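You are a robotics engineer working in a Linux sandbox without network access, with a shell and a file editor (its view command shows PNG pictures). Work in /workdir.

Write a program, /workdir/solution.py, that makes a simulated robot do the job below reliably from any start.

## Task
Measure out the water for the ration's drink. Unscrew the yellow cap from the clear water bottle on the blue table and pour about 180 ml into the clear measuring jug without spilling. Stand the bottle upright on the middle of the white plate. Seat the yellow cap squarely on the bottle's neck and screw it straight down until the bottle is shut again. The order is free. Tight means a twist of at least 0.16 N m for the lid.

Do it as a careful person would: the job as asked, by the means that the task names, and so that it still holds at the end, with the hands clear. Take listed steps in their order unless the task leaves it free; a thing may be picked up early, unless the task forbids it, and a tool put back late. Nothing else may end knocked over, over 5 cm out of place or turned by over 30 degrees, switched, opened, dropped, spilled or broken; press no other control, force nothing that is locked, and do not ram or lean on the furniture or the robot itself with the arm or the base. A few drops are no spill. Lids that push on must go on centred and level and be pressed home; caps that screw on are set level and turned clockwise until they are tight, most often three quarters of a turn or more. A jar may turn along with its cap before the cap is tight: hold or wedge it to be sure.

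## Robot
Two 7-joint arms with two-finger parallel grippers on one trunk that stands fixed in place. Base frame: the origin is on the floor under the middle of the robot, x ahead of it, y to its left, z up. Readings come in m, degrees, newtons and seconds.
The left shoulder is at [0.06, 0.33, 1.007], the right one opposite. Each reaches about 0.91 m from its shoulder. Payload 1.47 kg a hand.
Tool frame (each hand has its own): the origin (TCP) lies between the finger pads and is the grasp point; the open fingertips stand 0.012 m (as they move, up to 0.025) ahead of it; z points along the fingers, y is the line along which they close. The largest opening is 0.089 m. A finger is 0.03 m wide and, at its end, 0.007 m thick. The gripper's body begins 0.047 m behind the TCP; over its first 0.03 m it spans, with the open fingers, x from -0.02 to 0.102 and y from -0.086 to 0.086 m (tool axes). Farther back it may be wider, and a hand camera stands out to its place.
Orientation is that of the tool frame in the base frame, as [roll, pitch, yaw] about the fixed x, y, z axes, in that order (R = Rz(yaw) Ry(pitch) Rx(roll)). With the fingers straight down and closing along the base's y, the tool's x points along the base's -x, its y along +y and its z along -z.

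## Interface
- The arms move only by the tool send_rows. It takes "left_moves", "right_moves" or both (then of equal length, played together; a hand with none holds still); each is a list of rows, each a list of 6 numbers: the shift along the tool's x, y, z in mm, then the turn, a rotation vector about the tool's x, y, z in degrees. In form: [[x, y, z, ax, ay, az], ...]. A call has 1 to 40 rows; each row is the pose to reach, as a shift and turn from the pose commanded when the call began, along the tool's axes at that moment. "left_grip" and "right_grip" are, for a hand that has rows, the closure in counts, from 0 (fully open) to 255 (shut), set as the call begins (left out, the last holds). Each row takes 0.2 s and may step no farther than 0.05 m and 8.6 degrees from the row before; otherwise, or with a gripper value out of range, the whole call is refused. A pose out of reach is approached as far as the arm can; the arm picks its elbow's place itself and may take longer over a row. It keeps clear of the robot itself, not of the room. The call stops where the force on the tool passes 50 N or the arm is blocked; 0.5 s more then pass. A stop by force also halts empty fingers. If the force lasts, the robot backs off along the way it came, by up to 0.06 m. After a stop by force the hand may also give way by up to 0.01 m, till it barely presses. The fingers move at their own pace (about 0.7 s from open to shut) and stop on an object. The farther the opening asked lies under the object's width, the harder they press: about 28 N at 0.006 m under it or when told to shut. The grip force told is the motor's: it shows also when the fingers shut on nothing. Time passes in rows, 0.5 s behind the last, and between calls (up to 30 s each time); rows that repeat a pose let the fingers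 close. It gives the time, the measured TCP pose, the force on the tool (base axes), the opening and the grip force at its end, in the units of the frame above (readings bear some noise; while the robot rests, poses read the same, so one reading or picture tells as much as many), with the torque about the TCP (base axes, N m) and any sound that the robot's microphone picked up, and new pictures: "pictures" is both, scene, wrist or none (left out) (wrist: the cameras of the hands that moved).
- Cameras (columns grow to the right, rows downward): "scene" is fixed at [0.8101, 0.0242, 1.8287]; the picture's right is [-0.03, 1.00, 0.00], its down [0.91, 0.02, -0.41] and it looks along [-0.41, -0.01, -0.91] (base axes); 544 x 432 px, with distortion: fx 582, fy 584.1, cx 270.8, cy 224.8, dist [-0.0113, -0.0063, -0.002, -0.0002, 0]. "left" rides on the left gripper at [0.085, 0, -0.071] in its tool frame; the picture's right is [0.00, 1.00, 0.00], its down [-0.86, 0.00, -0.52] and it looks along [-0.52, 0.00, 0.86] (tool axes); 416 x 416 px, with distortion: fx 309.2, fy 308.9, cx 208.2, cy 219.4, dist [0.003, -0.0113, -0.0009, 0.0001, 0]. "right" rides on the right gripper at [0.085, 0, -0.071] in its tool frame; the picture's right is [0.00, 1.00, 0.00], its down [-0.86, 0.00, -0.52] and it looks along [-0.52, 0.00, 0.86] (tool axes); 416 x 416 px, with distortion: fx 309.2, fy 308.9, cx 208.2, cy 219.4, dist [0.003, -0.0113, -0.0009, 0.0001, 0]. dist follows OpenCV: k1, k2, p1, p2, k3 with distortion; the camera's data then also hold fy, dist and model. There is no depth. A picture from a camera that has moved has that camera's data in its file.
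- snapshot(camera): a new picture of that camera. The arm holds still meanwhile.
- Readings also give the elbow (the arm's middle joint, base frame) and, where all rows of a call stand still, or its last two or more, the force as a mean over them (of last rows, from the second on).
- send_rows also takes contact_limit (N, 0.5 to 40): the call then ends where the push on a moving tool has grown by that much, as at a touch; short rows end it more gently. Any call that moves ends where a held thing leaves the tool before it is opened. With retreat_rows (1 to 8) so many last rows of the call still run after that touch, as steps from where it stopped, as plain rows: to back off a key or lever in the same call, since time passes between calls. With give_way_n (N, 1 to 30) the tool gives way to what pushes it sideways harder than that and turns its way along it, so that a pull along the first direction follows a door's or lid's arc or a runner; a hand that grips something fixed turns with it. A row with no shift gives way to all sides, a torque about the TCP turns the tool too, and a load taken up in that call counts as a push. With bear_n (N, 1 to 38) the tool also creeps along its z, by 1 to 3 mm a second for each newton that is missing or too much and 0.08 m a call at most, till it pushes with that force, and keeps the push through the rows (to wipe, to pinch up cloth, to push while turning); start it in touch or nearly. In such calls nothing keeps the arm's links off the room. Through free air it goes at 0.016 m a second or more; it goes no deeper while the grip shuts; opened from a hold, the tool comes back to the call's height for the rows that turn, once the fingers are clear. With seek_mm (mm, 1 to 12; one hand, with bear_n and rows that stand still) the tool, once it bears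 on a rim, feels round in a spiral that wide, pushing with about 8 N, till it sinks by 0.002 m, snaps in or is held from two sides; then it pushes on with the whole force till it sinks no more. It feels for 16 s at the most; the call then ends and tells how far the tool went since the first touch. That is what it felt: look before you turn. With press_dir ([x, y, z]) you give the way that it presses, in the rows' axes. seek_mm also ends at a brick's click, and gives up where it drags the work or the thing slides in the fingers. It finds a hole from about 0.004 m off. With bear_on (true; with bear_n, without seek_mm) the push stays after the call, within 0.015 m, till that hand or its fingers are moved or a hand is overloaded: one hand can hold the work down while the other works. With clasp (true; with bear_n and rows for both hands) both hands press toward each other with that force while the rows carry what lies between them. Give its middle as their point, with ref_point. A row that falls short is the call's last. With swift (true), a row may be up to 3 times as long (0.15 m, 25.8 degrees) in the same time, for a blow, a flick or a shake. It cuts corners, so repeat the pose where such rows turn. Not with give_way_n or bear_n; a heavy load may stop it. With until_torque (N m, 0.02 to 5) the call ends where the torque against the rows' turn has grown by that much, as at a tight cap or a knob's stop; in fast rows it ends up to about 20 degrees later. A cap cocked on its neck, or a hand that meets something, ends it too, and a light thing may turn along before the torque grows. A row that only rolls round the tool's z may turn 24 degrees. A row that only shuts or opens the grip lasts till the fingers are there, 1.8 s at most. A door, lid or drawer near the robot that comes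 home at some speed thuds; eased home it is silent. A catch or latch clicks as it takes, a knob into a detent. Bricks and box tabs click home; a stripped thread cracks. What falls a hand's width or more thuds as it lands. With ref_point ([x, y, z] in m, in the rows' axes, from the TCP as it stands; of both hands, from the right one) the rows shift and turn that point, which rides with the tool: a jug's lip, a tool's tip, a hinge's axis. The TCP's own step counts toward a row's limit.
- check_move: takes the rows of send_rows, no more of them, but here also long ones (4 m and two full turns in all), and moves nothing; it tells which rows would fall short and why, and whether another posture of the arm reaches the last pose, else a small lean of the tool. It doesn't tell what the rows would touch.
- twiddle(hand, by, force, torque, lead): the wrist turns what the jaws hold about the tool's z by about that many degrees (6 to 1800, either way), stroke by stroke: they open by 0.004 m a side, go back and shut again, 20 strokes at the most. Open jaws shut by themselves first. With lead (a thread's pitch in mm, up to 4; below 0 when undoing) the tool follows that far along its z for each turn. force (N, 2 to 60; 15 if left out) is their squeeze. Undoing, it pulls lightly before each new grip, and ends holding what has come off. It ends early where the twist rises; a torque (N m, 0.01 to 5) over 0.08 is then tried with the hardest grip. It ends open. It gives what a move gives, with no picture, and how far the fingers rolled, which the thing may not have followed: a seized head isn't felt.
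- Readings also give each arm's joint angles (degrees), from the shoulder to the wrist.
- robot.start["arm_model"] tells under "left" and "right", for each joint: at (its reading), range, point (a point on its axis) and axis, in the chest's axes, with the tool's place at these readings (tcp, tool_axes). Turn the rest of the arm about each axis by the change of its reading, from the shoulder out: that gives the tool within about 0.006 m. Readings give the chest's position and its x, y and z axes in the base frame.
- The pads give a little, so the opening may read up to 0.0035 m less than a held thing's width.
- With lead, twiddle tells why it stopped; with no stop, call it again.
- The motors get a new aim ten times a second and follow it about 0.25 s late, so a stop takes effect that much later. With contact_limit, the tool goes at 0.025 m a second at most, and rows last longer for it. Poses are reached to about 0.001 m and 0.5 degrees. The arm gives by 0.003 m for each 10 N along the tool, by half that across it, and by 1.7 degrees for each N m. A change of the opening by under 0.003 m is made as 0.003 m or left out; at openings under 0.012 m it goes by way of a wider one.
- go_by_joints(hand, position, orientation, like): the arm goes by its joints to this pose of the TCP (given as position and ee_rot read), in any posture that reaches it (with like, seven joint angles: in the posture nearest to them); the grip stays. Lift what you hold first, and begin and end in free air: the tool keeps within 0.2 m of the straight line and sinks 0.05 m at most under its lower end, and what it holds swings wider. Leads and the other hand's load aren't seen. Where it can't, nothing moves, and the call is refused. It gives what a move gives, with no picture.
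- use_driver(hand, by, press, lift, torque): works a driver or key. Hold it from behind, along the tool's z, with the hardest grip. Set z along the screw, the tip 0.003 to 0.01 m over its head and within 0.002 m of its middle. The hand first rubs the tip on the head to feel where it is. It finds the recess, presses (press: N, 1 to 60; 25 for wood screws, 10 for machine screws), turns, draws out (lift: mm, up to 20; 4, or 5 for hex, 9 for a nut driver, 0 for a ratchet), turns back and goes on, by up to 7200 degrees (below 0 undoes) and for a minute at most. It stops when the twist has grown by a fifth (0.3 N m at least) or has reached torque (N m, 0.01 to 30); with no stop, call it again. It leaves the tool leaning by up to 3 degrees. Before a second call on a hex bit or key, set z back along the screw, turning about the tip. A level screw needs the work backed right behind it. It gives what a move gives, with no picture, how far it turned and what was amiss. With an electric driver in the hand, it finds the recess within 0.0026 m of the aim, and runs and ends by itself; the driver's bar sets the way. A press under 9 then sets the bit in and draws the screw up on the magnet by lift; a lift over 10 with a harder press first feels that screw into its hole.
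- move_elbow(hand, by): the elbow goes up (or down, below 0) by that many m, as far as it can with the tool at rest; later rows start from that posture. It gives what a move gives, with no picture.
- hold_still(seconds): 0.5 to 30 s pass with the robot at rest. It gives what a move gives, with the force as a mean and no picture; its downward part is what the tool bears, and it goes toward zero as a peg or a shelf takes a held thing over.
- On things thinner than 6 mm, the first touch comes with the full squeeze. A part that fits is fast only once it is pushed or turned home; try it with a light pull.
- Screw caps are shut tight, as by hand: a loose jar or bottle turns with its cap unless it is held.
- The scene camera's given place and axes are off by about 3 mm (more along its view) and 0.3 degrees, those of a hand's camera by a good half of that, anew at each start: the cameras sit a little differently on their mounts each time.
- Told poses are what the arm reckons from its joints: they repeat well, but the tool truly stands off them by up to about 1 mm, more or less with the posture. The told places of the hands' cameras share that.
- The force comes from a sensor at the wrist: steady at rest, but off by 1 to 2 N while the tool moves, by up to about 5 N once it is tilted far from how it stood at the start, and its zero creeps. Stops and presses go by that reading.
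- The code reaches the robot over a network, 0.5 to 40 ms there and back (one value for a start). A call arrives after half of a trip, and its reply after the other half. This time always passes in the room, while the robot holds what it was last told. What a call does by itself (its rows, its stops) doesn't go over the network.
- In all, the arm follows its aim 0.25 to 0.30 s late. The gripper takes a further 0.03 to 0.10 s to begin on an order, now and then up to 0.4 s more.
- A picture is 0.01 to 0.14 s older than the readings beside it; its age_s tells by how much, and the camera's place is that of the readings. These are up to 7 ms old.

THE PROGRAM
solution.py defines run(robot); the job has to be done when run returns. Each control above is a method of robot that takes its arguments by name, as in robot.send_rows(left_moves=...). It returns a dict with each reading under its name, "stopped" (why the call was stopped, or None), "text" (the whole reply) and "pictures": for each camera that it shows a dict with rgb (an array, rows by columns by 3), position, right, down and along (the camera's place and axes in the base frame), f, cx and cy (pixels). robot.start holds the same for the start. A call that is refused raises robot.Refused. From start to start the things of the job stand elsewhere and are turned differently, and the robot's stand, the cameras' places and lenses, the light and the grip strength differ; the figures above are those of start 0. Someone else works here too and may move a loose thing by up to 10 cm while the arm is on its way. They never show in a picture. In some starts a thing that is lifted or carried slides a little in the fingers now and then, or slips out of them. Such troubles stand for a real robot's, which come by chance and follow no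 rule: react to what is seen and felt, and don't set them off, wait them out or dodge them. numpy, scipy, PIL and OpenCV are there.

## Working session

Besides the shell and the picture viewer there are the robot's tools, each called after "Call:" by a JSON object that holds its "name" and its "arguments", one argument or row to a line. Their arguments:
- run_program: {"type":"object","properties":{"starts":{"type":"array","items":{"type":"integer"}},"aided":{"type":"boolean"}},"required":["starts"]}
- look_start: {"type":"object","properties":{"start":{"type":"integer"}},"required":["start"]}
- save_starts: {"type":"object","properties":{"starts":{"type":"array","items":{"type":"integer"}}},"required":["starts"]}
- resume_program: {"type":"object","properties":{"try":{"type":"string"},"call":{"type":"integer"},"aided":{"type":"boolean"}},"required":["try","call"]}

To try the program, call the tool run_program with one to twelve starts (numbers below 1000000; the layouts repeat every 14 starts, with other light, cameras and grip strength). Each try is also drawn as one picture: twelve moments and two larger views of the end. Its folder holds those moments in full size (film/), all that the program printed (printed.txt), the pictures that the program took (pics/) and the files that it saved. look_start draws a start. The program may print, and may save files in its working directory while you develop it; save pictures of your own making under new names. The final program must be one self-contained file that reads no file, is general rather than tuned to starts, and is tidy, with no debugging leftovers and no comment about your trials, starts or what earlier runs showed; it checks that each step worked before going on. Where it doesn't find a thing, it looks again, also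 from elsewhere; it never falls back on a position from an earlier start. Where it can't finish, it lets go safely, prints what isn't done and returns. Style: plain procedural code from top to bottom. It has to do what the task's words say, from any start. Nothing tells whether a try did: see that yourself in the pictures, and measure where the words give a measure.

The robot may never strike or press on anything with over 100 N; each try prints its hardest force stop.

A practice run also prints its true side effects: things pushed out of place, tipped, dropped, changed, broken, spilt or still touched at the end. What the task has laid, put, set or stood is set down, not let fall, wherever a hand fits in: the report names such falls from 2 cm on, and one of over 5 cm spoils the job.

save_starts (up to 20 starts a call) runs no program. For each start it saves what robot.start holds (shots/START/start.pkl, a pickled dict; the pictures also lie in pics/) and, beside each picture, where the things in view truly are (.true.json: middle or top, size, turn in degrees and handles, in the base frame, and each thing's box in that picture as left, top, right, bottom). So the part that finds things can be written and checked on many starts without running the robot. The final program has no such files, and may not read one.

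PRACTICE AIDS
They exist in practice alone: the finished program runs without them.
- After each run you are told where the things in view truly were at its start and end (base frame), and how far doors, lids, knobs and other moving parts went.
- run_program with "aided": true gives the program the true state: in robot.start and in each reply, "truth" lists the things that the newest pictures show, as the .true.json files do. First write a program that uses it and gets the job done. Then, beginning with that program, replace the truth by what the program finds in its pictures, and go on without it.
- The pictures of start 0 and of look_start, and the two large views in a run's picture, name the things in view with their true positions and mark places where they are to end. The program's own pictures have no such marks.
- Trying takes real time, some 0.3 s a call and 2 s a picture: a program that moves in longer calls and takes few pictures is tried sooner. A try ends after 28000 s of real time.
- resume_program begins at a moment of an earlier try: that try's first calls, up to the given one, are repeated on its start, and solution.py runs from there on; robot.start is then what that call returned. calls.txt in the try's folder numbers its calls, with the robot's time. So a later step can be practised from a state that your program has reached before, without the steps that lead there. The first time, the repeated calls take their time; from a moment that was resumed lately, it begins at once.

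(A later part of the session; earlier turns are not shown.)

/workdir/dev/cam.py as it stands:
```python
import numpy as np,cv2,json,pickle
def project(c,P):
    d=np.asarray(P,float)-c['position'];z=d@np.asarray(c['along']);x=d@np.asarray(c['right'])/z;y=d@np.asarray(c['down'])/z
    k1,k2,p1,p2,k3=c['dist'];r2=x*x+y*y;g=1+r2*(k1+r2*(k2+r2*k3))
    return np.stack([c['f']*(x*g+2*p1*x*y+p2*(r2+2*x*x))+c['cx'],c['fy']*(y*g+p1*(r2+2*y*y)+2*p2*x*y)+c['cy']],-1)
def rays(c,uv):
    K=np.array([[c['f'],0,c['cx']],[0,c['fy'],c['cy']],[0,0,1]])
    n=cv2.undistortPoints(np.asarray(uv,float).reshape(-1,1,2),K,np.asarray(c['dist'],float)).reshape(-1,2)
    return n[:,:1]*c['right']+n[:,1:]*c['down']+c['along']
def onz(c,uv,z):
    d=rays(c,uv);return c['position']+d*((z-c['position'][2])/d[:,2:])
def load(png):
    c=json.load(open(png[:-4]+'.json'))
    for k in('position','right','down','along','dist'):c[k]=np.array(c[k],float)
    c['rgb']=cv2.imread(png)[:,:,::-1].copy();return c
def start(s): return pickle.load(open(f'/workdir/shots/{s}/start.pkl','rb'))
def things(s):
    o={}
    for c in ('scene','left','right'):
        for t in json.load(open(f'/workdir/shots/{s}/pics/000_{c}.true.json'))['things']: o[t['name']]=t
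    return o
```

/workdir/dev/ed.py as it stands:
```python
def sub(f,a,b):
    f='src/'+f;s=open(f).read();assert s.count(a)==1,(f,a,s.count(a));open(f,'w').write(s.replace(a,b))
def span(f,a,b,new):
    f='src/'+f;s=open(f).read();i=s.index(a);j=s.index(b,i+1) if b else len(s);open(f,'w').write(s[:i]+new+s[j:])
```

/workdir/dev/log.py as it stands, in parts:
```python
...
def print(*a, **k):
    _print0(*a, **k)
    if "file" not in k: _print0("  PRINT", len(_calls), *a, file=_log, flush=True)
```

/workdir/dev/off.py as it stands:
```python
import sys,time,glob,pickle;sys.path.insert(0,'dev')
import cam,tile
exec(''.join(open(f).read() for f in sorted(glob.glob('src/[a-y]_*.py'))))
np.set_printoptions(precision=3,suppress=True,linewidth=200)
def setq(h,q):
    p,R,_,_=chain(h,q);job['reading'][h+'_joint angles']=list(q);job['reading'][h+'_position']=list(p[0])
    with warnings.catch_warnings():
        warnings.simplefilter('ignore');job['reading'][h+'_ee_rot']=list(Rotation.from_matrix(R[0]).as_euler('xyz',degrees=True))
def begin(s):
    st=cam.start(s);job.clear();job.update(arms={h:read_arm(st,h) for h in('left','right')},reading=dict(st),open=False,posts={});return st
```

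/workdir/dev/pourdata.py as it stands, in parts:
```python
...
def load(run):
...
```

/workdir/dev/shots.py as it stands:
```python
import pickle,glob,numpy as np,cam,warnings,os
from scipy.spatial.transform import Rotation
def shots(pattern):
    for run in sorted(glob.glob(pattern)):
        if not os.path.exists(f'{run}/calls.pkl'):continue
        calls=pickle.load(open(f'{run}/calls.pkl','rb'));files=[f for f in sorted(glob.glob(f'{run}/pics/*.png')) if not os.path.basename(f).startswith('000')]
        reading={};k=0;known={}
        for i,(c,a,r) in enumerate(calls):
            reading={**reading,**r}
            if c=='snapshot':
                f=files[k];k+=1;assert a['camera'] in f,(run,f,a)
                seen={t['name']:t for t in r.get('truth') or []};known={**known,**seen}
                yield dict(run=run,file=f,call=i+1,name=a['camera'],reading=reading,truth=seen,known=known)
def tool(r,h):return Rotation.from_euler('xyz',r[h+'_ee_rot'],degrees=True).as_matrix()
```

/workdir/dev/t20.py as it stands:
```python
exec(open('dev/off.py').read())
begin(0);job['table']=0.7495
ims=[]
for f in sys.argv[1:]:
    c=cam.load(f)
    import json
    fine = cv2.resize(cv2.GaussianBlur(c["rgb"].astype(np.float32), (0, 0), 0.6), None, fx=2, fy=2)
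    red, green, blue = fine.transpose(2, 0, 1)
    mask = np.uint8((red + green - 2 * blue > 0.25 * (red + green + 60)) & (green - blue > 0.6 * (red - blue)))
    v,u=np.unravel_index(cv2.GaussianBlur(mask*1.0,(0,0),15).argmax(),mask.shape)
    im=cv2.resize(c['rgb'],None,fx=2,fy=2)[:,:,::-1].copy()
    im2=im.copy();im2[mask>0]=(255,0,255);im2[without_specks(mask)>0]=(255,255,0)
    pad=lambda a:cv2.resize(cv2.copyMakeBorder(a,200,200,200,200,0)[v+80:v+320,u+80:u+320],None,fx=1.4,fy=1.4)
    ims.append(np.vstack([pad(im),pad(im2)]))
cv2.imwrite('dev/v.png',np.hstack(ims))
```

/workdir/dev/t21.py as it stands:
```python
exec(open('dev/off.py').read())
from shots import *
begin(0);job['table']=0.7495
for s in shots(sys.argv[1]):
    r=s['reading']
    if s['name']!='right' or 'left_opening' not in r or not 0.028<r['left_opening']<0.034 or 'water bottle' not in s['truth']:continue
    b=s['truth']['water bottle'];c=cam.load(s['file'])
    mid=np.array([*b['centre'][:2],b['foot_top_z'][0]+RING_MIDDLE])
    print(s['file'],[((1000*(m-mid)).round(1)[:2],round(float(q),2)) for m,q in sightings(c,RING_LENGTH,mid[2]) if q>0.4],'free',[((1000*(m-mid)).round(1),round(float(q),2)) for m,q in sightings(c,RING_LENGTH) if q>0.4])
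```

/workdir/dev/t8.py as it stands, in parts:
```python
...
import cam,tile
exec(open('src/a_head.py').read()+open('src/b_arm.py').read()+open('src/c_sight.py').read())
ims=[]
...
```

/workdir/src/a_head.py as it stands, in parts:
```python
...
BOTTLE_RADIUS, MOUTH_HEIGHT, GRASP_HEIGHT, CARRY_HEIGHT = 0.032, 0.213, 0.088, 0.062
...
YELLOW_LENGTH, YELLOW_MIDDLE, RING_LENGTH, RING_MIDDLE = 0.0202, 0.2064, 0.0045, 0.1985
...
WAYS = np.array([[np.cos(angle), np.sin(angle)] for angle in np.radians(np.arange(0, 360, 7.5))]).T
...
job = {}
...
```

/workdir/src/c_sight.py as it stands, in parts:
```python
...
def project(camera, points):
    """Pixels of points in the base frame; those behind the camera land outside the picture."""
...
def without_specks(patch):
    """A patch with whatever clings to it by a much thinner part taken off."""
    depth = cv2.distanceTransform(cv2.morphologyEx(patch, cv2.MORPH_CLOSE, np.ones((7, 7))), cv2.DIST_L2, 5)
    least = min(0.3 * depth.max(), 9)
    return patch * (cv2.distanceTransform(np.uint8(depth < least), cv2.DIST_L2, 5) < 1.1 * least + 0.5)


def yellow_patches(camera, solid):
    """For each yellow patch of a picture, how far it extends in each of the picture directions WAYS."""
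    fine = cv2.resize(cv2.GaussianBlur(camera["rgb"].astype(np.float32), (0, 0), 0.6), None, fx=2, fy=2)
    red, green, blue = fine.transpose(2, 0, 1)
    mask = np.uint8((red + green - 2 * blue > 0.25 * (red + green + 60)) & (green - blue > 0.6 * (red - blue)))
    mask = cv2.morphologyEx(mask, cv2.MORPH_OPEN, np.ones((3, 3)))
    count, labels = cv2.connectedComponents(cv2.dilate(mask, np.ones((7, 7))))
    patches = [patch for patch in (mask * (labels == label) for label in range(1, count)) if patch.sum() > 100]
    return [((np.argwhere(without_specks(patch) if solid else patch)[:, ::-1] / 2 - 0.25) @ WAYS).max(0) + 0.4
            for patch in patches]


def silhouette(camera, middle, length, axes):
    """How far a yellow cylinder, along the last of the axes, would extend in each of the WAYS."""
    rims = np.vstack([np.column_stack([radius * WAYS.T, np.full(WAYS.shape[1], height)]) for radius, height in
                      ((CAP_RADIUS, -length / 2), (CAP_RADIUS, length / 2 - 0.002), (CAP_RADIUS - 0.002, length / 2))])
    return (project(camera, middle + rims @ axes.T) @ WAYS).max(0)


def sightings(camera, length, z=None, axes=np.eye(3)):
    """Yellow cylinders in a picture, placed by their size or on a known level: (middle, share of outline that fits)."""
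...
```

View /workdir/runs/029_start17/film.png

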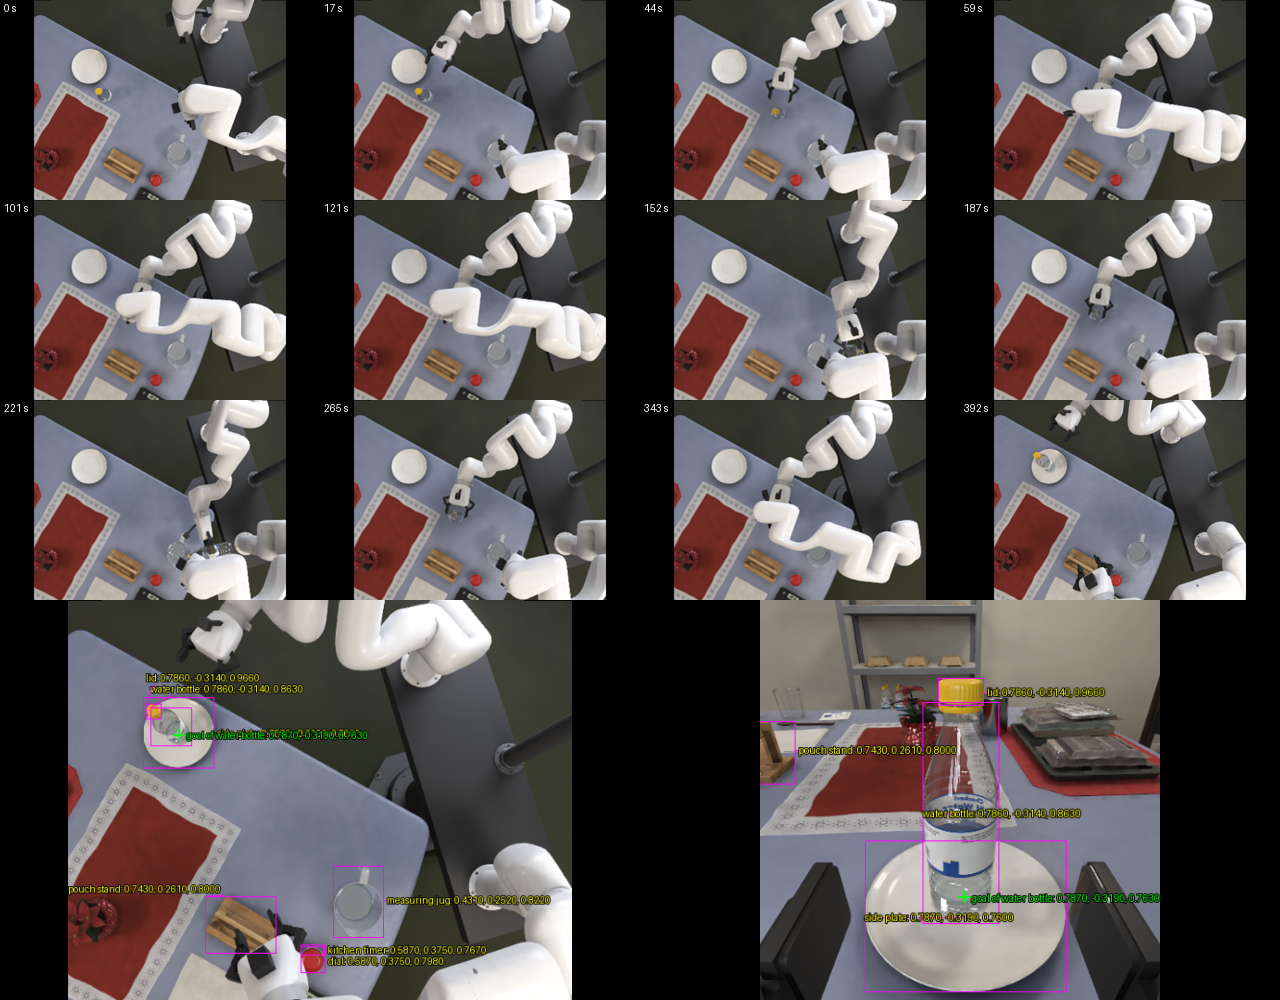

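```bash
cd /workdir && python3 dev/t21.py 'runs/02[789]*' | sed 's/.*pics/ /; s/array//g; s/  */ /g; s/\[(\(.*\) free/ /' | cut -c1-170; ls runs/029_start17/pics/*right.png | tr '\n' ' '
```

```text
 /135_right.png   [(([1400.9, 1362. , -286.3]), 1.0), (([1318.1, 1156.7, -255.4]), 0.96), (([ 0.8, -3.5, 0.3]), 1.0)]
 /137_right.png   [(([1435.6, 1400.4, -294.8]), 1.0), (([1357.1, 1197.5, -262.1]), 0.96), (([17.2, 41.7, -4.2]), 0.89), (([ 78.3, 230.4, -81.3]), 1.0), (([ 1.3, -3.2, 1. 
 /133_right.png   [(([ 3.3, -5.6, 2.2]), 1.0)]
 /135_right.png   [(([-1106.2, 1042.5, -24.6]), 0.78), (([-12.3, 65.2, -13.2]), 0.93), (([-119.8, 421.4, -166.3]), 1.0), (([ -31.6, 347.4, -144.8]), 0.65), (([-207.9, 427
 /138_right.png   [(([1391.1, 1423.2, -295.6]), 1.0), (([1407.7, 1301.3, -286.1]), 1.0), (([-2.5, -2.9, 3. ]), 1.0)]
 /148_right.png   [(([1364.9, 1394.3, -289.9]), 1.0), (([1330.6, 1224.6, -269. ]), 1.0), (([-3.1, -3.8, 3.3]), 1.0)]
 /154_right.png   [(([-28.8, 250.2, 19.3]), 0.81), (([ 78.2, 574.5, -104.3]), 1.0), (([-0.9, -0.5, -1.1]), 1.0)]
 /156_right.png   [(([-24.4, 315.2, 14.5]), 0.81), (([ 66.3, 327.2, -97.7]), 0.92), (([ 7.7, 246.4, -66.4]), 1.0), (([-0. , 2.4, -1.1]), 1.0), (([ -40.1, 834.8, -330. ]),
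 /140_right.png   [(([1411.6, 1375.2, -289.7]), 1.0), (([1442.3, 1273.5, -281.5]), 1.0), (([ 0.8, -2.3, -0.2]), 1.0)]
 /142_right.png   [(([1416.5, 1383.4, -289.2]), 1.0), (([1373.7, 1214.1, -265.5]), 0.96), (([16.2, 40.5, -4.8]), 0.85), (([ 552. , 1028.2, -441.6]), 1.0), (([ 137.2, 409.
 /132_right.png   [(([1230.3, 1236.6, -245.2]), 1.0), (([1441.7, 1330.1, -278.6]), 0.96), (([ 77.6, 290.5, -57.4]), 1.0), (([-1. , -3.8, 1.1]), 1.0)]
 /134_right.png   [(([1339.6, 1359.3, -269.2]), 1.0), (([1457. , 1345.6, -281.7]), 0.96), (([ 33.4, 100.9, -25.4]), 0.93), (([-0.4, -1.9, 0.6]), 1.0), (([ 45.2, 417. , -1
 /131_right.png   [(([-0.3, -5. , 3.3]), 1.0)]
 /133_right.png   [(([-9.9, 59.5, -4.8]), 0.93), (([ -48.8, 952.9, -319.5]), 1.0), (([-44.5, 246.5, -76.7]), 1.0), (([-0.6, -3.2, 2.8]), 1.0)]
 /139_right.png   [(([1386.8, 1419.1, -295.3]), 1.0), (([1492.1, 1383.1, -303.2]), 1.0), (([-2.8, -4. , 3.1]), 1.0)]
 /141_right.png   [(([1359.4, 1389.2, -289. ]), 1.0), (([1407.7, 1300.9, -285.6]), 1.0), (([28. , 65.4, -8.2]), 1.0), (([ 145.2, 344.9, -129.3]), 1.0), (([-2.2, -3.3, 3.3
 /133_right.png   [(([ -93.1, 801.2, -144.1]), 1.0), (([-3.2, -2.2, 0.2]), 1.0)]
 /135_right.png   [(([ 14.1, 949. , -298. ]), 0.85), (([ -53.4, 434.3, -154.4]), 1.0), (([ 16.9, 1004. , -367.2]), 1.0), (([-3. , -0.4, 0.2]), 1.0), (([ -58.7, 500.2, -20
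 /154_right.png   [(([-41.2, 259.5, 20.5]), 0.81), (([-1.3, -5.6, 2.1]), 1.0)]
 /156_right.png   [(([-32.8, 322.6, 17.3]), 0.81), (([ 40.6, 155.8, -39.9]), 1.0), (([ 34.7, 351.2, -97.3]), 0.92), (([-0.7, -2.3, 1.8]), 1.0)]
 /135_right.png   [(([-0.9, -5.2, 1.8]), 1.0), (([ 456.8, 770.7, -341.4]), 0.96)]
 /137_right.png   [(([-10.3, 60.2, -5.8]), 0.93), (([ -24.1, 479.2, -154.9]), 1.0), (([-32.6, 167.2, -49.7]), 0.96), (([-1.1, -3.1, 2.2]), 1.0)]
 /118_right.png   [(([1310.1, 1360.6, -274.5]), 1.0), (([1366.6, 1284.3, -272.2]), 1.0), (([268.2, 500. , -80.6]), 1.0), (([-0.5, -0.2, 0.5]), 1.0), (([ 420. , 1210.5, -4
 /120_right.png   [(([1256.7, 1301.3, -265.4]), 1.0), (([1397.9, 1312.4, -283.3]), 0.96), (([ 99.3, 273.6, -84.6]), 1.0), (([ 32.3, 61.1, -17.3]), 0.93), (([ -3.6, -15.3,
 /168_right.png   [(([1259.2, 1306.3, -265.9]), 1.0), (([1357.1, 1277.4, -273.1]), 1.0), (([-0.7, -0.2, 0.4]), 1.0), (([ 177.9, 534.5, -209. ]), 0.85), (([ 47. , 16.5, -3
 /170_right.png   [(([1323.7, 1380. , -282.9]), 1.0), (([1323.8, 1247.9, -267.6]), 1.0), (([ 75.7, 188.6, -51.7]), 1.0), (([ 240.9, 389.7, -127.8]), 1.0), (([ 37.1, 68.1,
 /153_right.png   [(([ -9.2, 270.1, 20.7]), 0.81), (([-0.4, -2.3, 1.5]), 1.0)]
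 /155_right.png   [(([-14.3, 325.2, 17.5]), 0.78), (([ 36.1, 1054.1, -303.8]), 0.96), (([ -96.2, 497.7, -140.6]), 0.88), (([ 17.7, 406.7, -129.1]), 1.0), (([-0.2, -1.3, 2
 /134_right.png   [(([1143.5, 1180.6, -245.6]), 1.0), (([1272.1, 1193. , -261.2]), 1.0), (([-1. , -2.1, -0.8]), 1.0)]
 /136_right.png   [(([1173.9, 1216.5, -253.5]), 1.0), (([1263. , 1187.5, -261.3]), 0.96), (([27.1, 53.6, -9.7]), 0.93), (([ 36.2, 66.4, -21.3]), 0.89), (([-1. , -1.1, -0.
 /137_right.png   [(([ -85.2, 619.8, -109. ]), 1.0), (([ 0.5, -7.6, 2.5]), 1.0)]
 /139_right.png   [(([-15.6, 98.4, -18.9]), 1.0), (([ 0.3, -5.3, 2. ]), 1.0), (([-224.9, 721. , -291.5]), 0.85), (([ -63.5, 681.9, -265.4]), 1.0)]
 /160_right.png   [(([ 31.8, 607.1, -98.5]), 1.0), (([ 1.4, -1.1, 2.9]), 1.0)]
 /162_right.png   [(([ 5.7, 73.7, -8.3]), 0.93), (([1.4, 2.3, 2.5]), 1.0)]
 /136_right.png   [(([1467.9, 1439.2, -291.4]), 1.0), (([1418.4, 1253.8, -268.1]), 0.96), (([ 0.5, -2.6, 2.1]), 1.0)]
 /138_right.png   [(([1450.6, 1419.2, -291.1]), 1.0), (([1471.5, 1305.7, -280.3]), 0.96), (([22.4, 51.9, -4.6]), 0.93), (([ 734. , 1364.7, -562.7]), 1.0), (([ 116. , 344.
runs/029_start17/pics/000_right.png runs/029_start17/pics/013_right.png runs/029_start17/pics/018_right.png runs/029_start17/pics/022_right.png runs/029_start17/pics/024_right.png runs/029_start17/pics/036_right.png runs/029_start17/pics/038_right.png runs/029_start17/pics/118_right.png runs/029_start17/pics/120_right.png runs/029_start17/pics/168_right.png runs/029_start17/pics/170_right.png runs/029_start17/pics/250_right.png runs/029_start17/pics/251_right.png 
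```

```bash
cd /workdir && python3 dev/t20.py runs/029_start17/pics/120_right.png runs/029_start17/pics/170_right.png runs/028_start4/pics/141_right.png runs/029_start17/pics/118_right.png; python3 - <<'E'
import cv2,numpy as np
v=cv2.imread('/workdir/dev/v.png')
ims=[]
for f in ['029_start17/pics/120','028_start4/pics/141']:
    rgb=cv2.imread(f'/workdir/runs/{f}_right.png')[:,:,::-1]
    fine = cv2.resize(cv2.GaussianBlur(rgb.astype(np.float32), (0, 0), 0.6), None, fx=2, fy=2)
    red, green, blue = fine.transpose(2, 0, 1)
    mask = np.uint8((red + green - 2 * blue > 0.25 * (red + green + 60)) & (green - blue > 0.6 * (red - blue)))
    im=cv2.resize(rgb,None,fx=2,fy=2)[:,:,::-1].copy();im2=im.copy();im2[mask>0]=(255,0,255)
    ims.append(np.vstack([im[150:550,100:750],im2[150:550,100:750]]))
cv2.imwrite('/workdir/dev/v.png',np.hstack(ims))
E
```

```text
(no output)
```

View /workdir/dev/v.png

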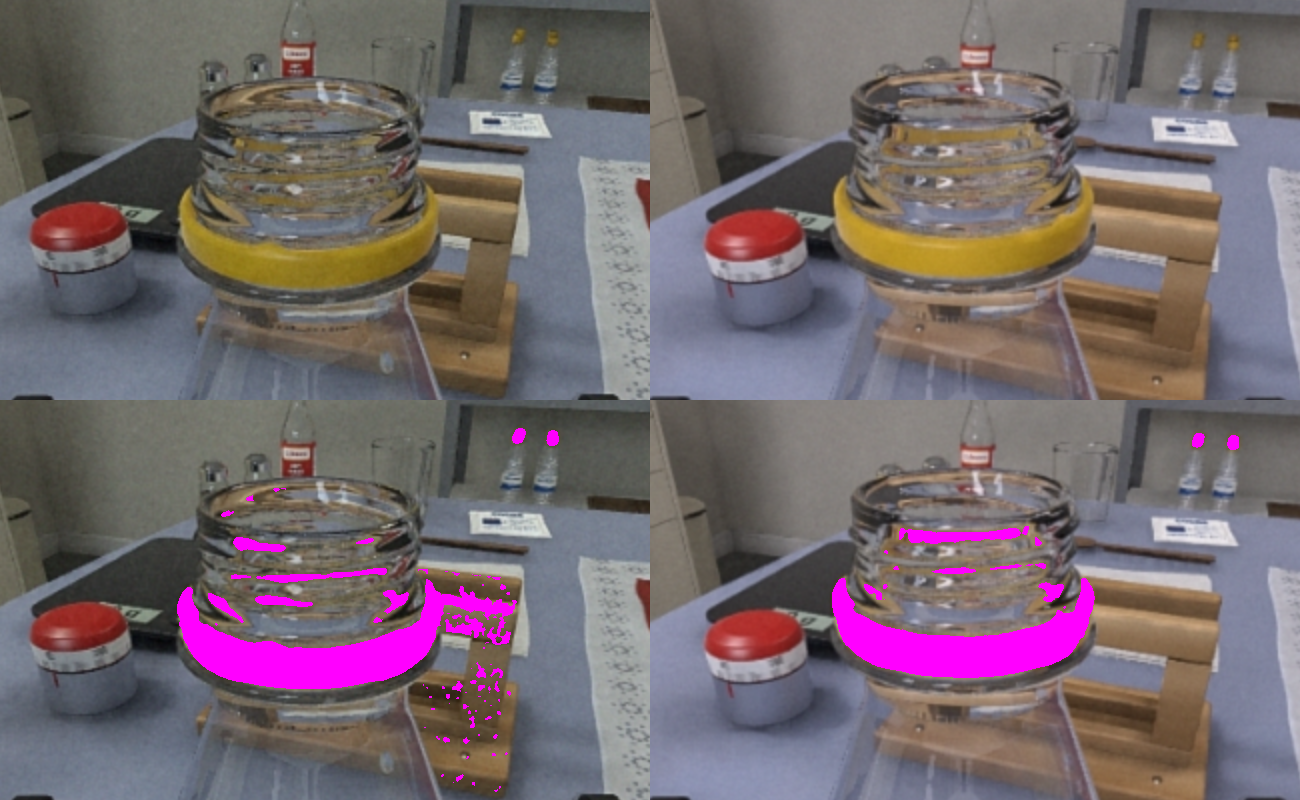

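```bash
cd /workdir && cat > dev/t26.py <<'E'
exec(open('dev/off.py').read())
import json,os
rows=[]
for d in sorted(glob.glob('shots/*'),key=lambda s:int(s.split('/')[1])):
  for cn in('scene','left','right'):
    f=f'{d}/pics/000_{cn}.png';c=cam.load(f);T={t['name']:t for t in json.load(open(f[:-4]+'.true.json'))['things']}
    rgb=cv2.GaussianBlur(c['rgb'].astype(np.float32),(0,0),0.6);R,G,B=rgb.transpose(2,0,1)
    sat=(R+G-2*B)/(R+G+60);hue=(G-B)/np.maximum(R-B,1);o=[]
    for n in('lid','pouch stand'):
        if n not in T:o+=[np.nan]*4;continue
        k=[k for k in T[n] if 'box' in k][0];l,t,r,b=map(int,T[n][k]);s=sat[max(t,0):b,max(l,0):r];h=hue[max(t,0):b,max(l,0):r];m=s>0.25
        if n=='pouch stand' and 'lid' in T:
            L=T['lid'][k]
            if L[2]>l-3 and L[0]<r+3 and L[3]>t-3 and L[1]<b+3:m[:]=0
        if m.sum()<30:o+=[np.nan]*4;continue
        o+=[*np.percentile(s[m],[50,90]),*np.percentile(h[m],[10,50] if n=='lid' else [50,95])]
    rows.append(o)
rows=np.array(rows);print(len(rows))
for i,n in enumerate('cap sat50,cap sat90,cap hue10,cap hue50,wood sat50,wood sat90,wood hue50,wood hue95'.split(',')):print(n,np.nanpercentile(rows[:,i],[0,5,50,95,100]))
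print('hue gap',np.nanpercentile(rows[:,3]-rows[:,7],[0,5,50,100]),'sat ratio',np.nanpercentile(rows[:,5]/rows[:,1],[0,50,95,100]))
c=cam.load('runs/029_start17/pics/120_right.png');rgb=cv2.GaussianBlur(c['rgb'].astype(np.float32),(0,0),0.6);R,G,B=rgb.transpose(2,0,1)
sat=(R+G-2*B)/(R+G+60);hue=(G-B)/np.maximum(R-B,1)
for n,sl in(('ring',np.s_[204:212,180:230]),('wood',np.s_[168:190,275:305]),('streak',np.s_[145:149,170:190])):print(n,np.percentile(sat[sl],[10,50,90]),np.percentile(hue[sl],[10,50,90]))
E
python3 dev/t26.py
```

```text
Traceback (most recent call last):
  File "/workdir/dev/t26.py", line 11, in <module>
    k=[k for k in T[n] if 'box' in k][0];l,t,r,b=map(int,T[n][k]);s=sat[max(t,0):b,max(l,0):r];h=hue[max(t,0):b,max(l,0):r];m=s>0.25
      ~~~~~~~~~~~~~~~~~~~~~~~~~~~~~~~^^^
IndexError: list index out of range
```

```bash
cd /workdir && head -c 700 shots/0/pics/000_scene.true.json; ls shots | wc -l
```

```text
{"time_s": 0.0, "things": [{"name": "water bottle", "centre": [0.52, -0.004, 0.856], "size": [0.064, 0.064, 0.213], "yaw": 85.0, "tilt": 0, "foot_top_z": [0.75, 0.963], "box": [241, 279, 279, 332]}, {"name": "measuring jug", "centre": [0.545, 0.195, 0.822], "size": [0.173, 0.12, 0.145], "yaw": -82.0, "tilt": 0, "foot_top_z": [0.75, 0.895], "handles": [[0.556, 0.116, 0.83]], "box": [324, 275, 432, 357]}, {"name": "side plate", "centre": [0.644, -0.185, 0.76], "size": [0.2, 0.197, 0.02], "yaw": -137.0, "tilt": 0, "foot_top_z": [0.75, 0.77], "box": [102, 322, 213, 437]}, {"name": "lid", "centre": [0.52, -0.004, 0.96], "size": [0.032, 0.032, 0.013], "yaw": 85.0, "tilt": 0, "foot_top_z": [0.953, 20
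```

```bash
cd /workdir && sed -i "s/if n not in T:o+=/if n not in T or 'box' not in T[n]:o+=/; s/if n=='pouch stand' and 'lid' in T:/if n=='pouch stand' and 'box' in T.get('lid',{}):/" dev/t26.py && python3 dev/t26.py
```

```text
60
cap sat50 [0.5   0.528 0.604 0.651 0.66 ]
cap sat90 [0.603 0.627 0.666 0.697 0.716]
cap hue10 [0.512 0.589 0.697 0.757 0.785]
cap hue50 [0.603 0.682 0.747 0.794 0.808]
wood sat50 [nan nan nan nan nan]
wood sat90 [nan nan nan nan nan]
wood hue50 [nan nan nan nan nan]
wood hue95 [nan nan nan nan nan]
hue gap [nan nan nan nan] sat ratio [nan nan nan nan]
ring [0.593 0.632 0.649] [0.777 0.791 0.805]
wood [0.248 0.274 0.302] [0.567 0.604 0.641]
streak [0.102 0.331 0.404] [0.676 0.712 0.896]
numpy/lib/_nanfunctions_impl.py:1406: RuntimeWarning: All-NaN slice encountered
  return _nanquantile_unchecked(
```

```bash
cd /workdir && cat > dev/t27.py <<'E'
exec(open('dev/off.py').read())
from shots import *
begin(0);job['table']=0.7495
out={}
for s in shots(sys.argv[1]):
    if 'water bottle' not in s['truth']:continue
    r=s['reading'];b=s['truth']['water bottle'];l=s['known'].get('lid');c=cam.load(s['file'])
    opened='left_opening' in r and 0.028<r['left_opening']<0.034
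    foot=np.array([*b['centre'][:2],b['foot_top_z'][0]])
    if b['tilt']>60:
        R=tool(r,'right');p=np.array(r['right_position']);nom=p+(RING_MIDDLE-GRASP_HEIGHT)*R[:,0];mid=np.array(b['centre'])+(RING_MIDDLE-0.1065)*R[:,0]
        kind='tilted';f=sightings(c,RING_LENGTH,nom[2],R[:,[1,2,0]])
    elif b['tilt']>2 or foot[2]>0.76:continue
    elif opened:
        if s['name']=='scene':continue
        mid=foot+RING_MIDDLE*Z;above=c['position'][2]>mid[2]+0.12;kind='ring above' if above else 'ring side';f=sightings(c,RING_LENGTH,mid[2] if above else None)
    else:
        mid=foot+YELLOW_MIDDLE*Z;kind='cap '+s['name'];f=sightings(c,YELLOW_LENGTH)
    d=np.linalg.norm(mid-c['position']);px=project(c,mid)
    if not(20<px[0]<396 and 20<px[1]<396):continue
    f=[(np.linalg.norm(m-mid),q,m-mid) for m,q in f if np.linalg.norm(m-mid)<0.1]
    key=(kind,0 if d<0.11 else 1 if d<0.25 else 2)
    if f:
        _,q,e=min(f,key=lambda x:x[0]);out.setdefault(key,[]).append([q,1000*np.linalg.norm(e),1000*e@(mid-c['position'])/d,sum(x[1]>0.75 for x in f if x[2] is not e)])
        if (q<0.75 or np.linalg.norm(e)>0.008) and key[1]<2:print(kind,s['file'],round(q,2),(1000*e).round(),round(d,2))
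    else:out.setdefault(key,[]).append([0,np.nan,np.nan,0])
for k,v in sorted(out.items()):v=np.array(v);print(k,len(v),'missed',(v[:,0]==0).sum(),'false',v[:,3].sum(),'share',np.percentile(v[v[:,0]>0,0],[0,10,50]),'err',np.nanpercentile(v[:,1],[50,90,100]).round(1),'bias',np.nanmedian(v[:,2]).round(1))
E
python3 dev/t27.py 'runs/02[6789]*' | tail -13; python3 - <<'E'
exec(open('dev/ed.py').read())
sub('c_sight.py','''    mask = np.uint8((red + green - 2 * blue > 0.25 * (red + green + 60)) & (green - blue > 0.6 * (red - blue)))
''','''    yellowness = (red + green - 2 * blue) / (red + green + 60) * (green - blue > 0.6 * (red - blue))
    mask = np.uint8(yellowness > np.maximum(0.25, 0.58 * cv2.dilate(yellowness, np.ones((25, 25)))))
''')
E
echo; python3 dev/t27.py 'runs/02[6789]*'
```

```text
ring side runs/029_start17/pics/170_right.png 0.88 [ -4. -12.   7.] 0.08
ring above runs/029_start17/pics/209_left.png 0.74 [-0.  0.  0.] 0.19
('cap left', 1) 56 missed 0 false 0.0 share [0.75  0.896 0.958] err [3.3 4.7 7.7] bias 0.6
('cap left', 2) 28 missed 0 false 0.0 share [0.854 0.91  1.   ] err [ 6.3 41.8 42.6] bias -5.3
('cap right', 0) 25 missed 0 false 0.0 share [0.417 0.917 0.958] err [2.5 4.3 5.5] bias 0.1
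('cap right', 1) 75 missed 0 false 0.0 share [0.792 0.979 1.   ] err [ 4.   6.8 10.4] bias -2.6
('cap right', 2) 31 missed 0 false 0.0 share [0.958 0.979 1.   ] err [ 5.2 16.  22.5] bias -3.8
('cap scene', 2) 11 missed 3 false 0.0 share [0.979 0.979 1.   ] err [41.7 51.6 52.9] bias -17.7
('ring above', 1) 34 missed 0 false 0.0 share [0.741 0.908 1.   ] err [1.6 2.3 2.5] bias 0.0
('ring above', 2) 27 missed 14 false 0.0 share [0.462 0.548 1.   ] err [ 2.4 13.  17.3] bias -0.9
('ring side', 0) 18 missed 0 false 12.0 share [0.885 0.965 1.   ] err [ 3.6  8.2 18. ] bias -2.8
('ring side', 1) 22 missed 0 false 0.0 share [1. 1. 1.] err [4.4 6.1 8. ] bias -4.2
('tilted', 2) 40 missed 0 false 0.0 share [0.962 0.963 1.   ] err [2.  4.  8.4] bias -0.4

cap left runs/026_start9/pics/031_left.png 1.0 [ 4.  1. -7.] 0.18
cap left runs/026_start9/pics/034_left.png 1.0 [-5.  0. -9.] 0.18
cap left runs/027_start10/pics/035_left.png 0.98 [ 4.  2. -7.] 0.18
cap left runs/027_start10/pics/038_left.png 0.92 [-3. -1. -8.] 0.18
cap left runs/027_start11/pics/032_left.png 1.0 [  5.  -0. -11.] 0.18
cap left runs/027_start11/pics/035_left.png 0.98 [ -4.   1. -12.] 0.18
cap right runs/027_start6/pics/030_right.png 1.0 [ 4.  8. -4.] 0.22
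cap right runs/027_start6/pics/034_right.png 1.0 [ 3.  7. -3.] 0.14
cap left runs/027_start6/pics/060_left.png 0.98 [-3.  3. -9.] 0.18
cap left runs/028_start10/pics/042_left.png 0.96 [ 4.  2. -8.] 0.18
cap left runs/028_start10/pics/045_left.png 0.9 [-3. -1. -8.] 0.18
cap right runs/028_start10/pics/225_right.png 1.0 [ 8.  3. -2.] 0.23
cap right runs/028_start10/pics/226_right.png 1.0 [ 8.  3. -2.] 0.23
cap left runs/028_start12/pics/035_left.png 0.98 [ -4.   0. -10.] 0.18
ring above runs/028_start12/pics/176_left.png 0.74 [ 0. -2.  0.] 0.19
cap right runs/029_start14/pics/018_right.png 1.0 [-4.  8. -2.] 0.22
cap left runs/029_start15/pics/055_left.png 0.98 [-4.  1. -8.] 0.18
ring above runs/029_start16/pics/177_left.png 0.07 [1. 0. 0.] 0.19
ring side runs/029_start17/pics/170_right.png 0.88 [ -3. -11.   7.] 0.08
cap right runs/029_start27/pics/036_right.png 0.98 [1. 9. 1.] 0.22
cap right runs/029_start27/pics/245_right.png 1.0 [6. 7. 1.] 0.22
cap right runs/029_start27/pics/246_right.png 1.0 [6. 7. 1.] 0.22
cap left runs/029_start38/pics/034_left.png 0.96 [ 6. -1. -7.] 0.18
cap left runs/029_start38/pics/037_left.png 0.94 [-6.  1. -8.] 0.18
('cap left', 1) 56 missed 0 false 0.0 share [0.792 0.917 0.979] err [ 5.9  9.7 12.5] bias 5.8
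('cap left', 2) 28 missed 0 false 0.0 share [0.75  0.877 1.   ] err [12.2 21.9 28.1] bias 8.0
('cap right', 0) 25 missed 0 false 0.0 share [0.917 0.938 0.958] err [2.5 5.1 6.6] bias 1.8
('cap right', 1) 75 missed 0 false 0.0 share [0.854 0.979 1.   ] err [5.  8.4 9.3] bias 4.4
('cap right', 2) 31 missed 0 false 0.0 share [0.833 0.979 1.   ] err [ 8.4 16.6 19.9] bias 5.3
('cap scene', 2) 11 missed 3 false 0.0 share [0.75  0.925 1.   ] err [47.2 93.  93.1] bias 46.8
('ring above', 1) 34 missed 0 false 1.0 share [0.074 0.885 1.   ] err [1.5 2.4 2.6] bias 0.1
('ring above', 2) 27 missed 14 false 0.0 share [0.462 0.541 1.   ] err [ 2.3 13.  17.3] bias -0.8
('ring side', 0) 18 missed 0 false 12.0 share [0.885 1.    1.   ] err [ 3.1  4.6 13.9] bias -1.4
('ring side', 1) 22 missed 0 false 0.0 share [1. 1. 1.] err [2.5 4.  5.1] bias 0.0
('tilted', 2) 40 missed 0 false 0.0 share [0.926 0.963 1.   ] err [2.2 4.4 9.1] bias -0.4
```

```bash
cd /workdir && cat > dev/mask.py <<'E'
exec(open('dev/off.py').read())
src=open('src/c_sight.py').read();i=src.index('def yellow_patches');j=src.index('    patches = ',i)
exec(src[i:j].replace('yellow_patches','ymask')+'    return mask,labels,yellowness\n')
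ims=[]
for a in sys.argv[1:]:
    f,u,v=a.split(',');u,v=2*int(u),2*int(v);c=cam.load(f);mask,labels,y=ymask(c,False)
    im=cv2.resize(c['rgb'],None,fx=2,fy=2)[:,:,::-1].copy();im2=im.copy();col=np.random.default_rng(1).integers(0,255,(999,3));im2[mask>0]=col[labels[mask>0]]
    pad=lambda a:cv2.copyMakeBorder(a,200,200,200,200,0)[v+40:v+360,u:u+400]
    ims.append(np.vstack([pad(im),pad(im2),pad(cv2.applyColorMap(np.uint8(np.clip(y,0,0.8)*318),cv2.COLORMAP_JET))]))
cv2.imwrite('dev/v.png',np.hstack(ims))
E
python3 dev/mask.py runs/029_start17/pics/170_right.png,215,190 runs/029_start16/pics/177_left.png,208,190 runs/027_start11/pics/035_left.png,208,200
```

```text
(no output)
```

View /workdir/dev/v.png

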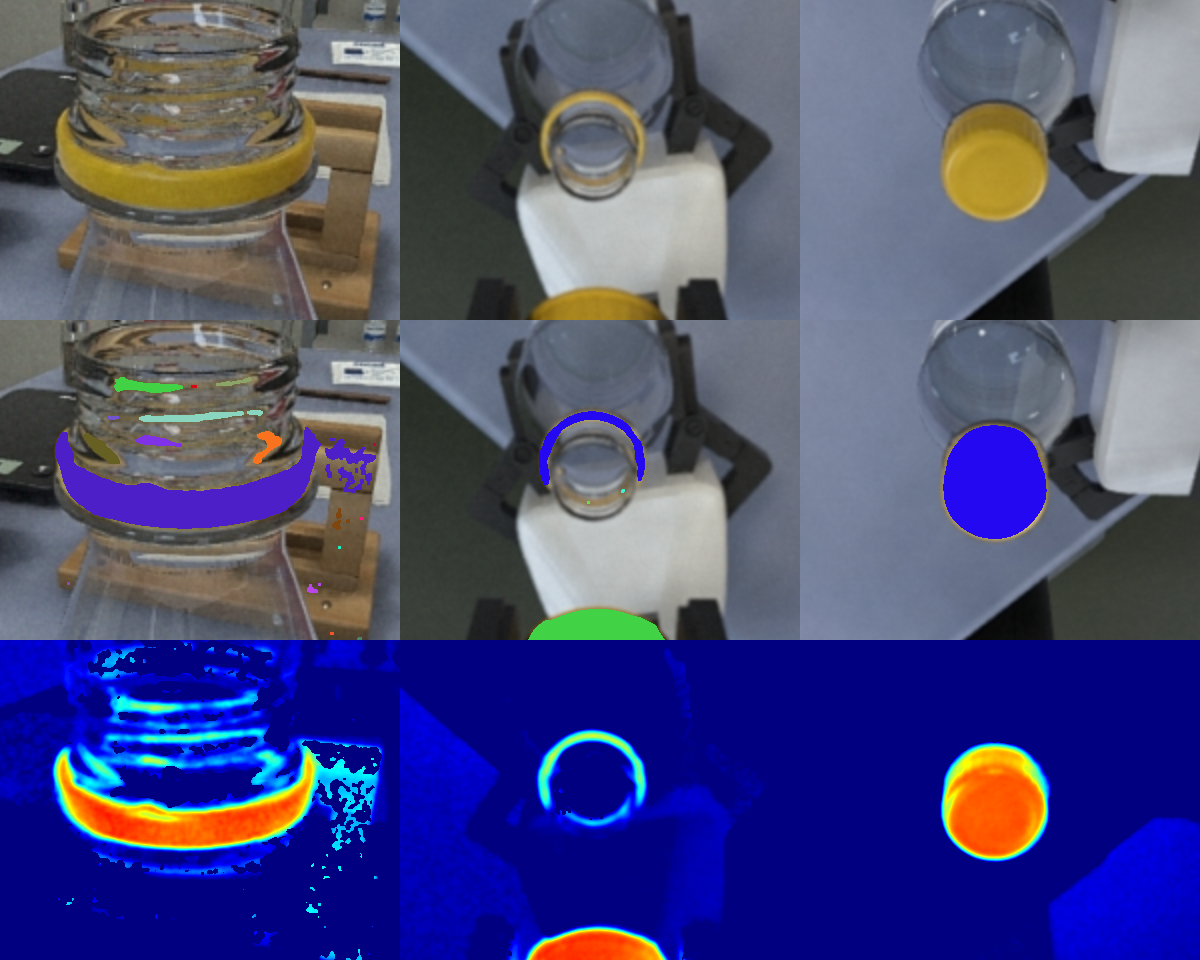

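```bash
cd /workdir && python3 - <<'E'
exec(open('dev/ed.py').read())
span('c_sight.py','def yellow_patches','def silhouette','''def yellow_patches(camera, solid):
    """For each yellow patch of a picture, how far it extends in each of the picture directions WAYS."""
    fine = cv2.resize(cv2.GaussianBlur(camera["rgb"].astype(np.float32), (0, 0), 0.6), None, fx=2, fy=2)
    red, green, blue = fine.transpose(2, 0, 1)
    yellowness = (red + green - 2 * blue) / (red + green + 60) * (green - blue > 0.6 * (red - blue))
    mask = cv2.morphologyEx(np.uint8(yellowness > 0.25), cv2.MORPH_OPEN, np.ones((3, 3)))
    count, labels = cv2.connectedComponents(cv2.dilate(mask, np.ones((7, 7))))
    patches = []
    for label in np.flatnonzero(np.bincount(labels[mask > 0], minlength=count) > 100):
        patch = mask * (labels == label)
        core = np.uint8(patch * yellowness > 0.62 * (patch * yellowness).max())
        patch *= cv2.dilate(core, np.ones((9, 9)))  # drops duller things that touch it, such as wood
        pixels = np.argwhere(without_specks(patch) if solid else patch)[:, ::-1] / 2 - 0.25
        patches.append((pixels @ WAYS).max(0) + 0.25)
    return patches


''')
E
sed -i 's/_,q,e=min(f,key=lambda x:x\[0\])/_,q,e=min(f,key=lambda x:x[0]-0.01*x[1])/' dev/t27.py; python3 dev/t27.py 'runs/02[6789]*'
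```

```text
cap right runs/026_start9/pics/209_right.png 0.79 [-6. -7.  2.] 0.22
cap right runs/026_start9/pics/211_right.png 0.79 [-6. -7.  2.] 0.22
cap left runs/027_start11/pics/035_left.png 0.96 [-2.  1. -8.] 0.18
ring above runs/028_start12/pics/176_left.png 0.74 [ 0. -2.  0.] 0.19
('cap left', 1) 56 missed 0 false 0.0 share [0.771 0.875 0.979] err [3.3 5.1 8.7] bias 1.5
('cap left', 2) 28 missed 0 false 0.0 share [0.792 0.91  1.   ] err [ 6.  37.  37.9] bias -0.5
('cap right', 0) 25 missed 0 false 0.0 share [0.896 0.925 0.958] err [2.4 4.5 5.7] bias 1.0
('cap right', 1) 75 missed 0 false 0.0 share [0.792 0.979 1.   ] err [3.4 5.7 9.3] bias -1.7
('cap right', 2) 31 missed 0 false 0.0 share [0.958 0.979 1.   ] err [ 4.9 14.  18.8] bias -0.9
('cap scene', 2) 11 missed 2 false 0.0 share [0.979 0.979 1.   ] err [38.2 72.9 82.5] bias -2.0
('ring above', 1) 34 missed 0 false 0.0 share [0.741 0.908 1.   ] err [1.6 2.4 2.6] bias 0.1
('ring above', 2) 27 missed 14 false 0.0 share [0.462 0.541 1.   ] err [ 2.3 13.1 17.5] bias -0.7
('ring side', 0) 18 missed 0 false 11.0 share [1. 1. 1.] err [3.  4.8 5.5] bias -1.9
('ring side', 1) 22 missed 0 false 0.0 share [1. 1. 1.] err [4.  5.5 7.4] bias -3.6
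('tilted', 2) 40 missed 0 false 0.0 share [0.962 0.963 1.   ] err [2.1 4.1 8.4] bias -0.4
```

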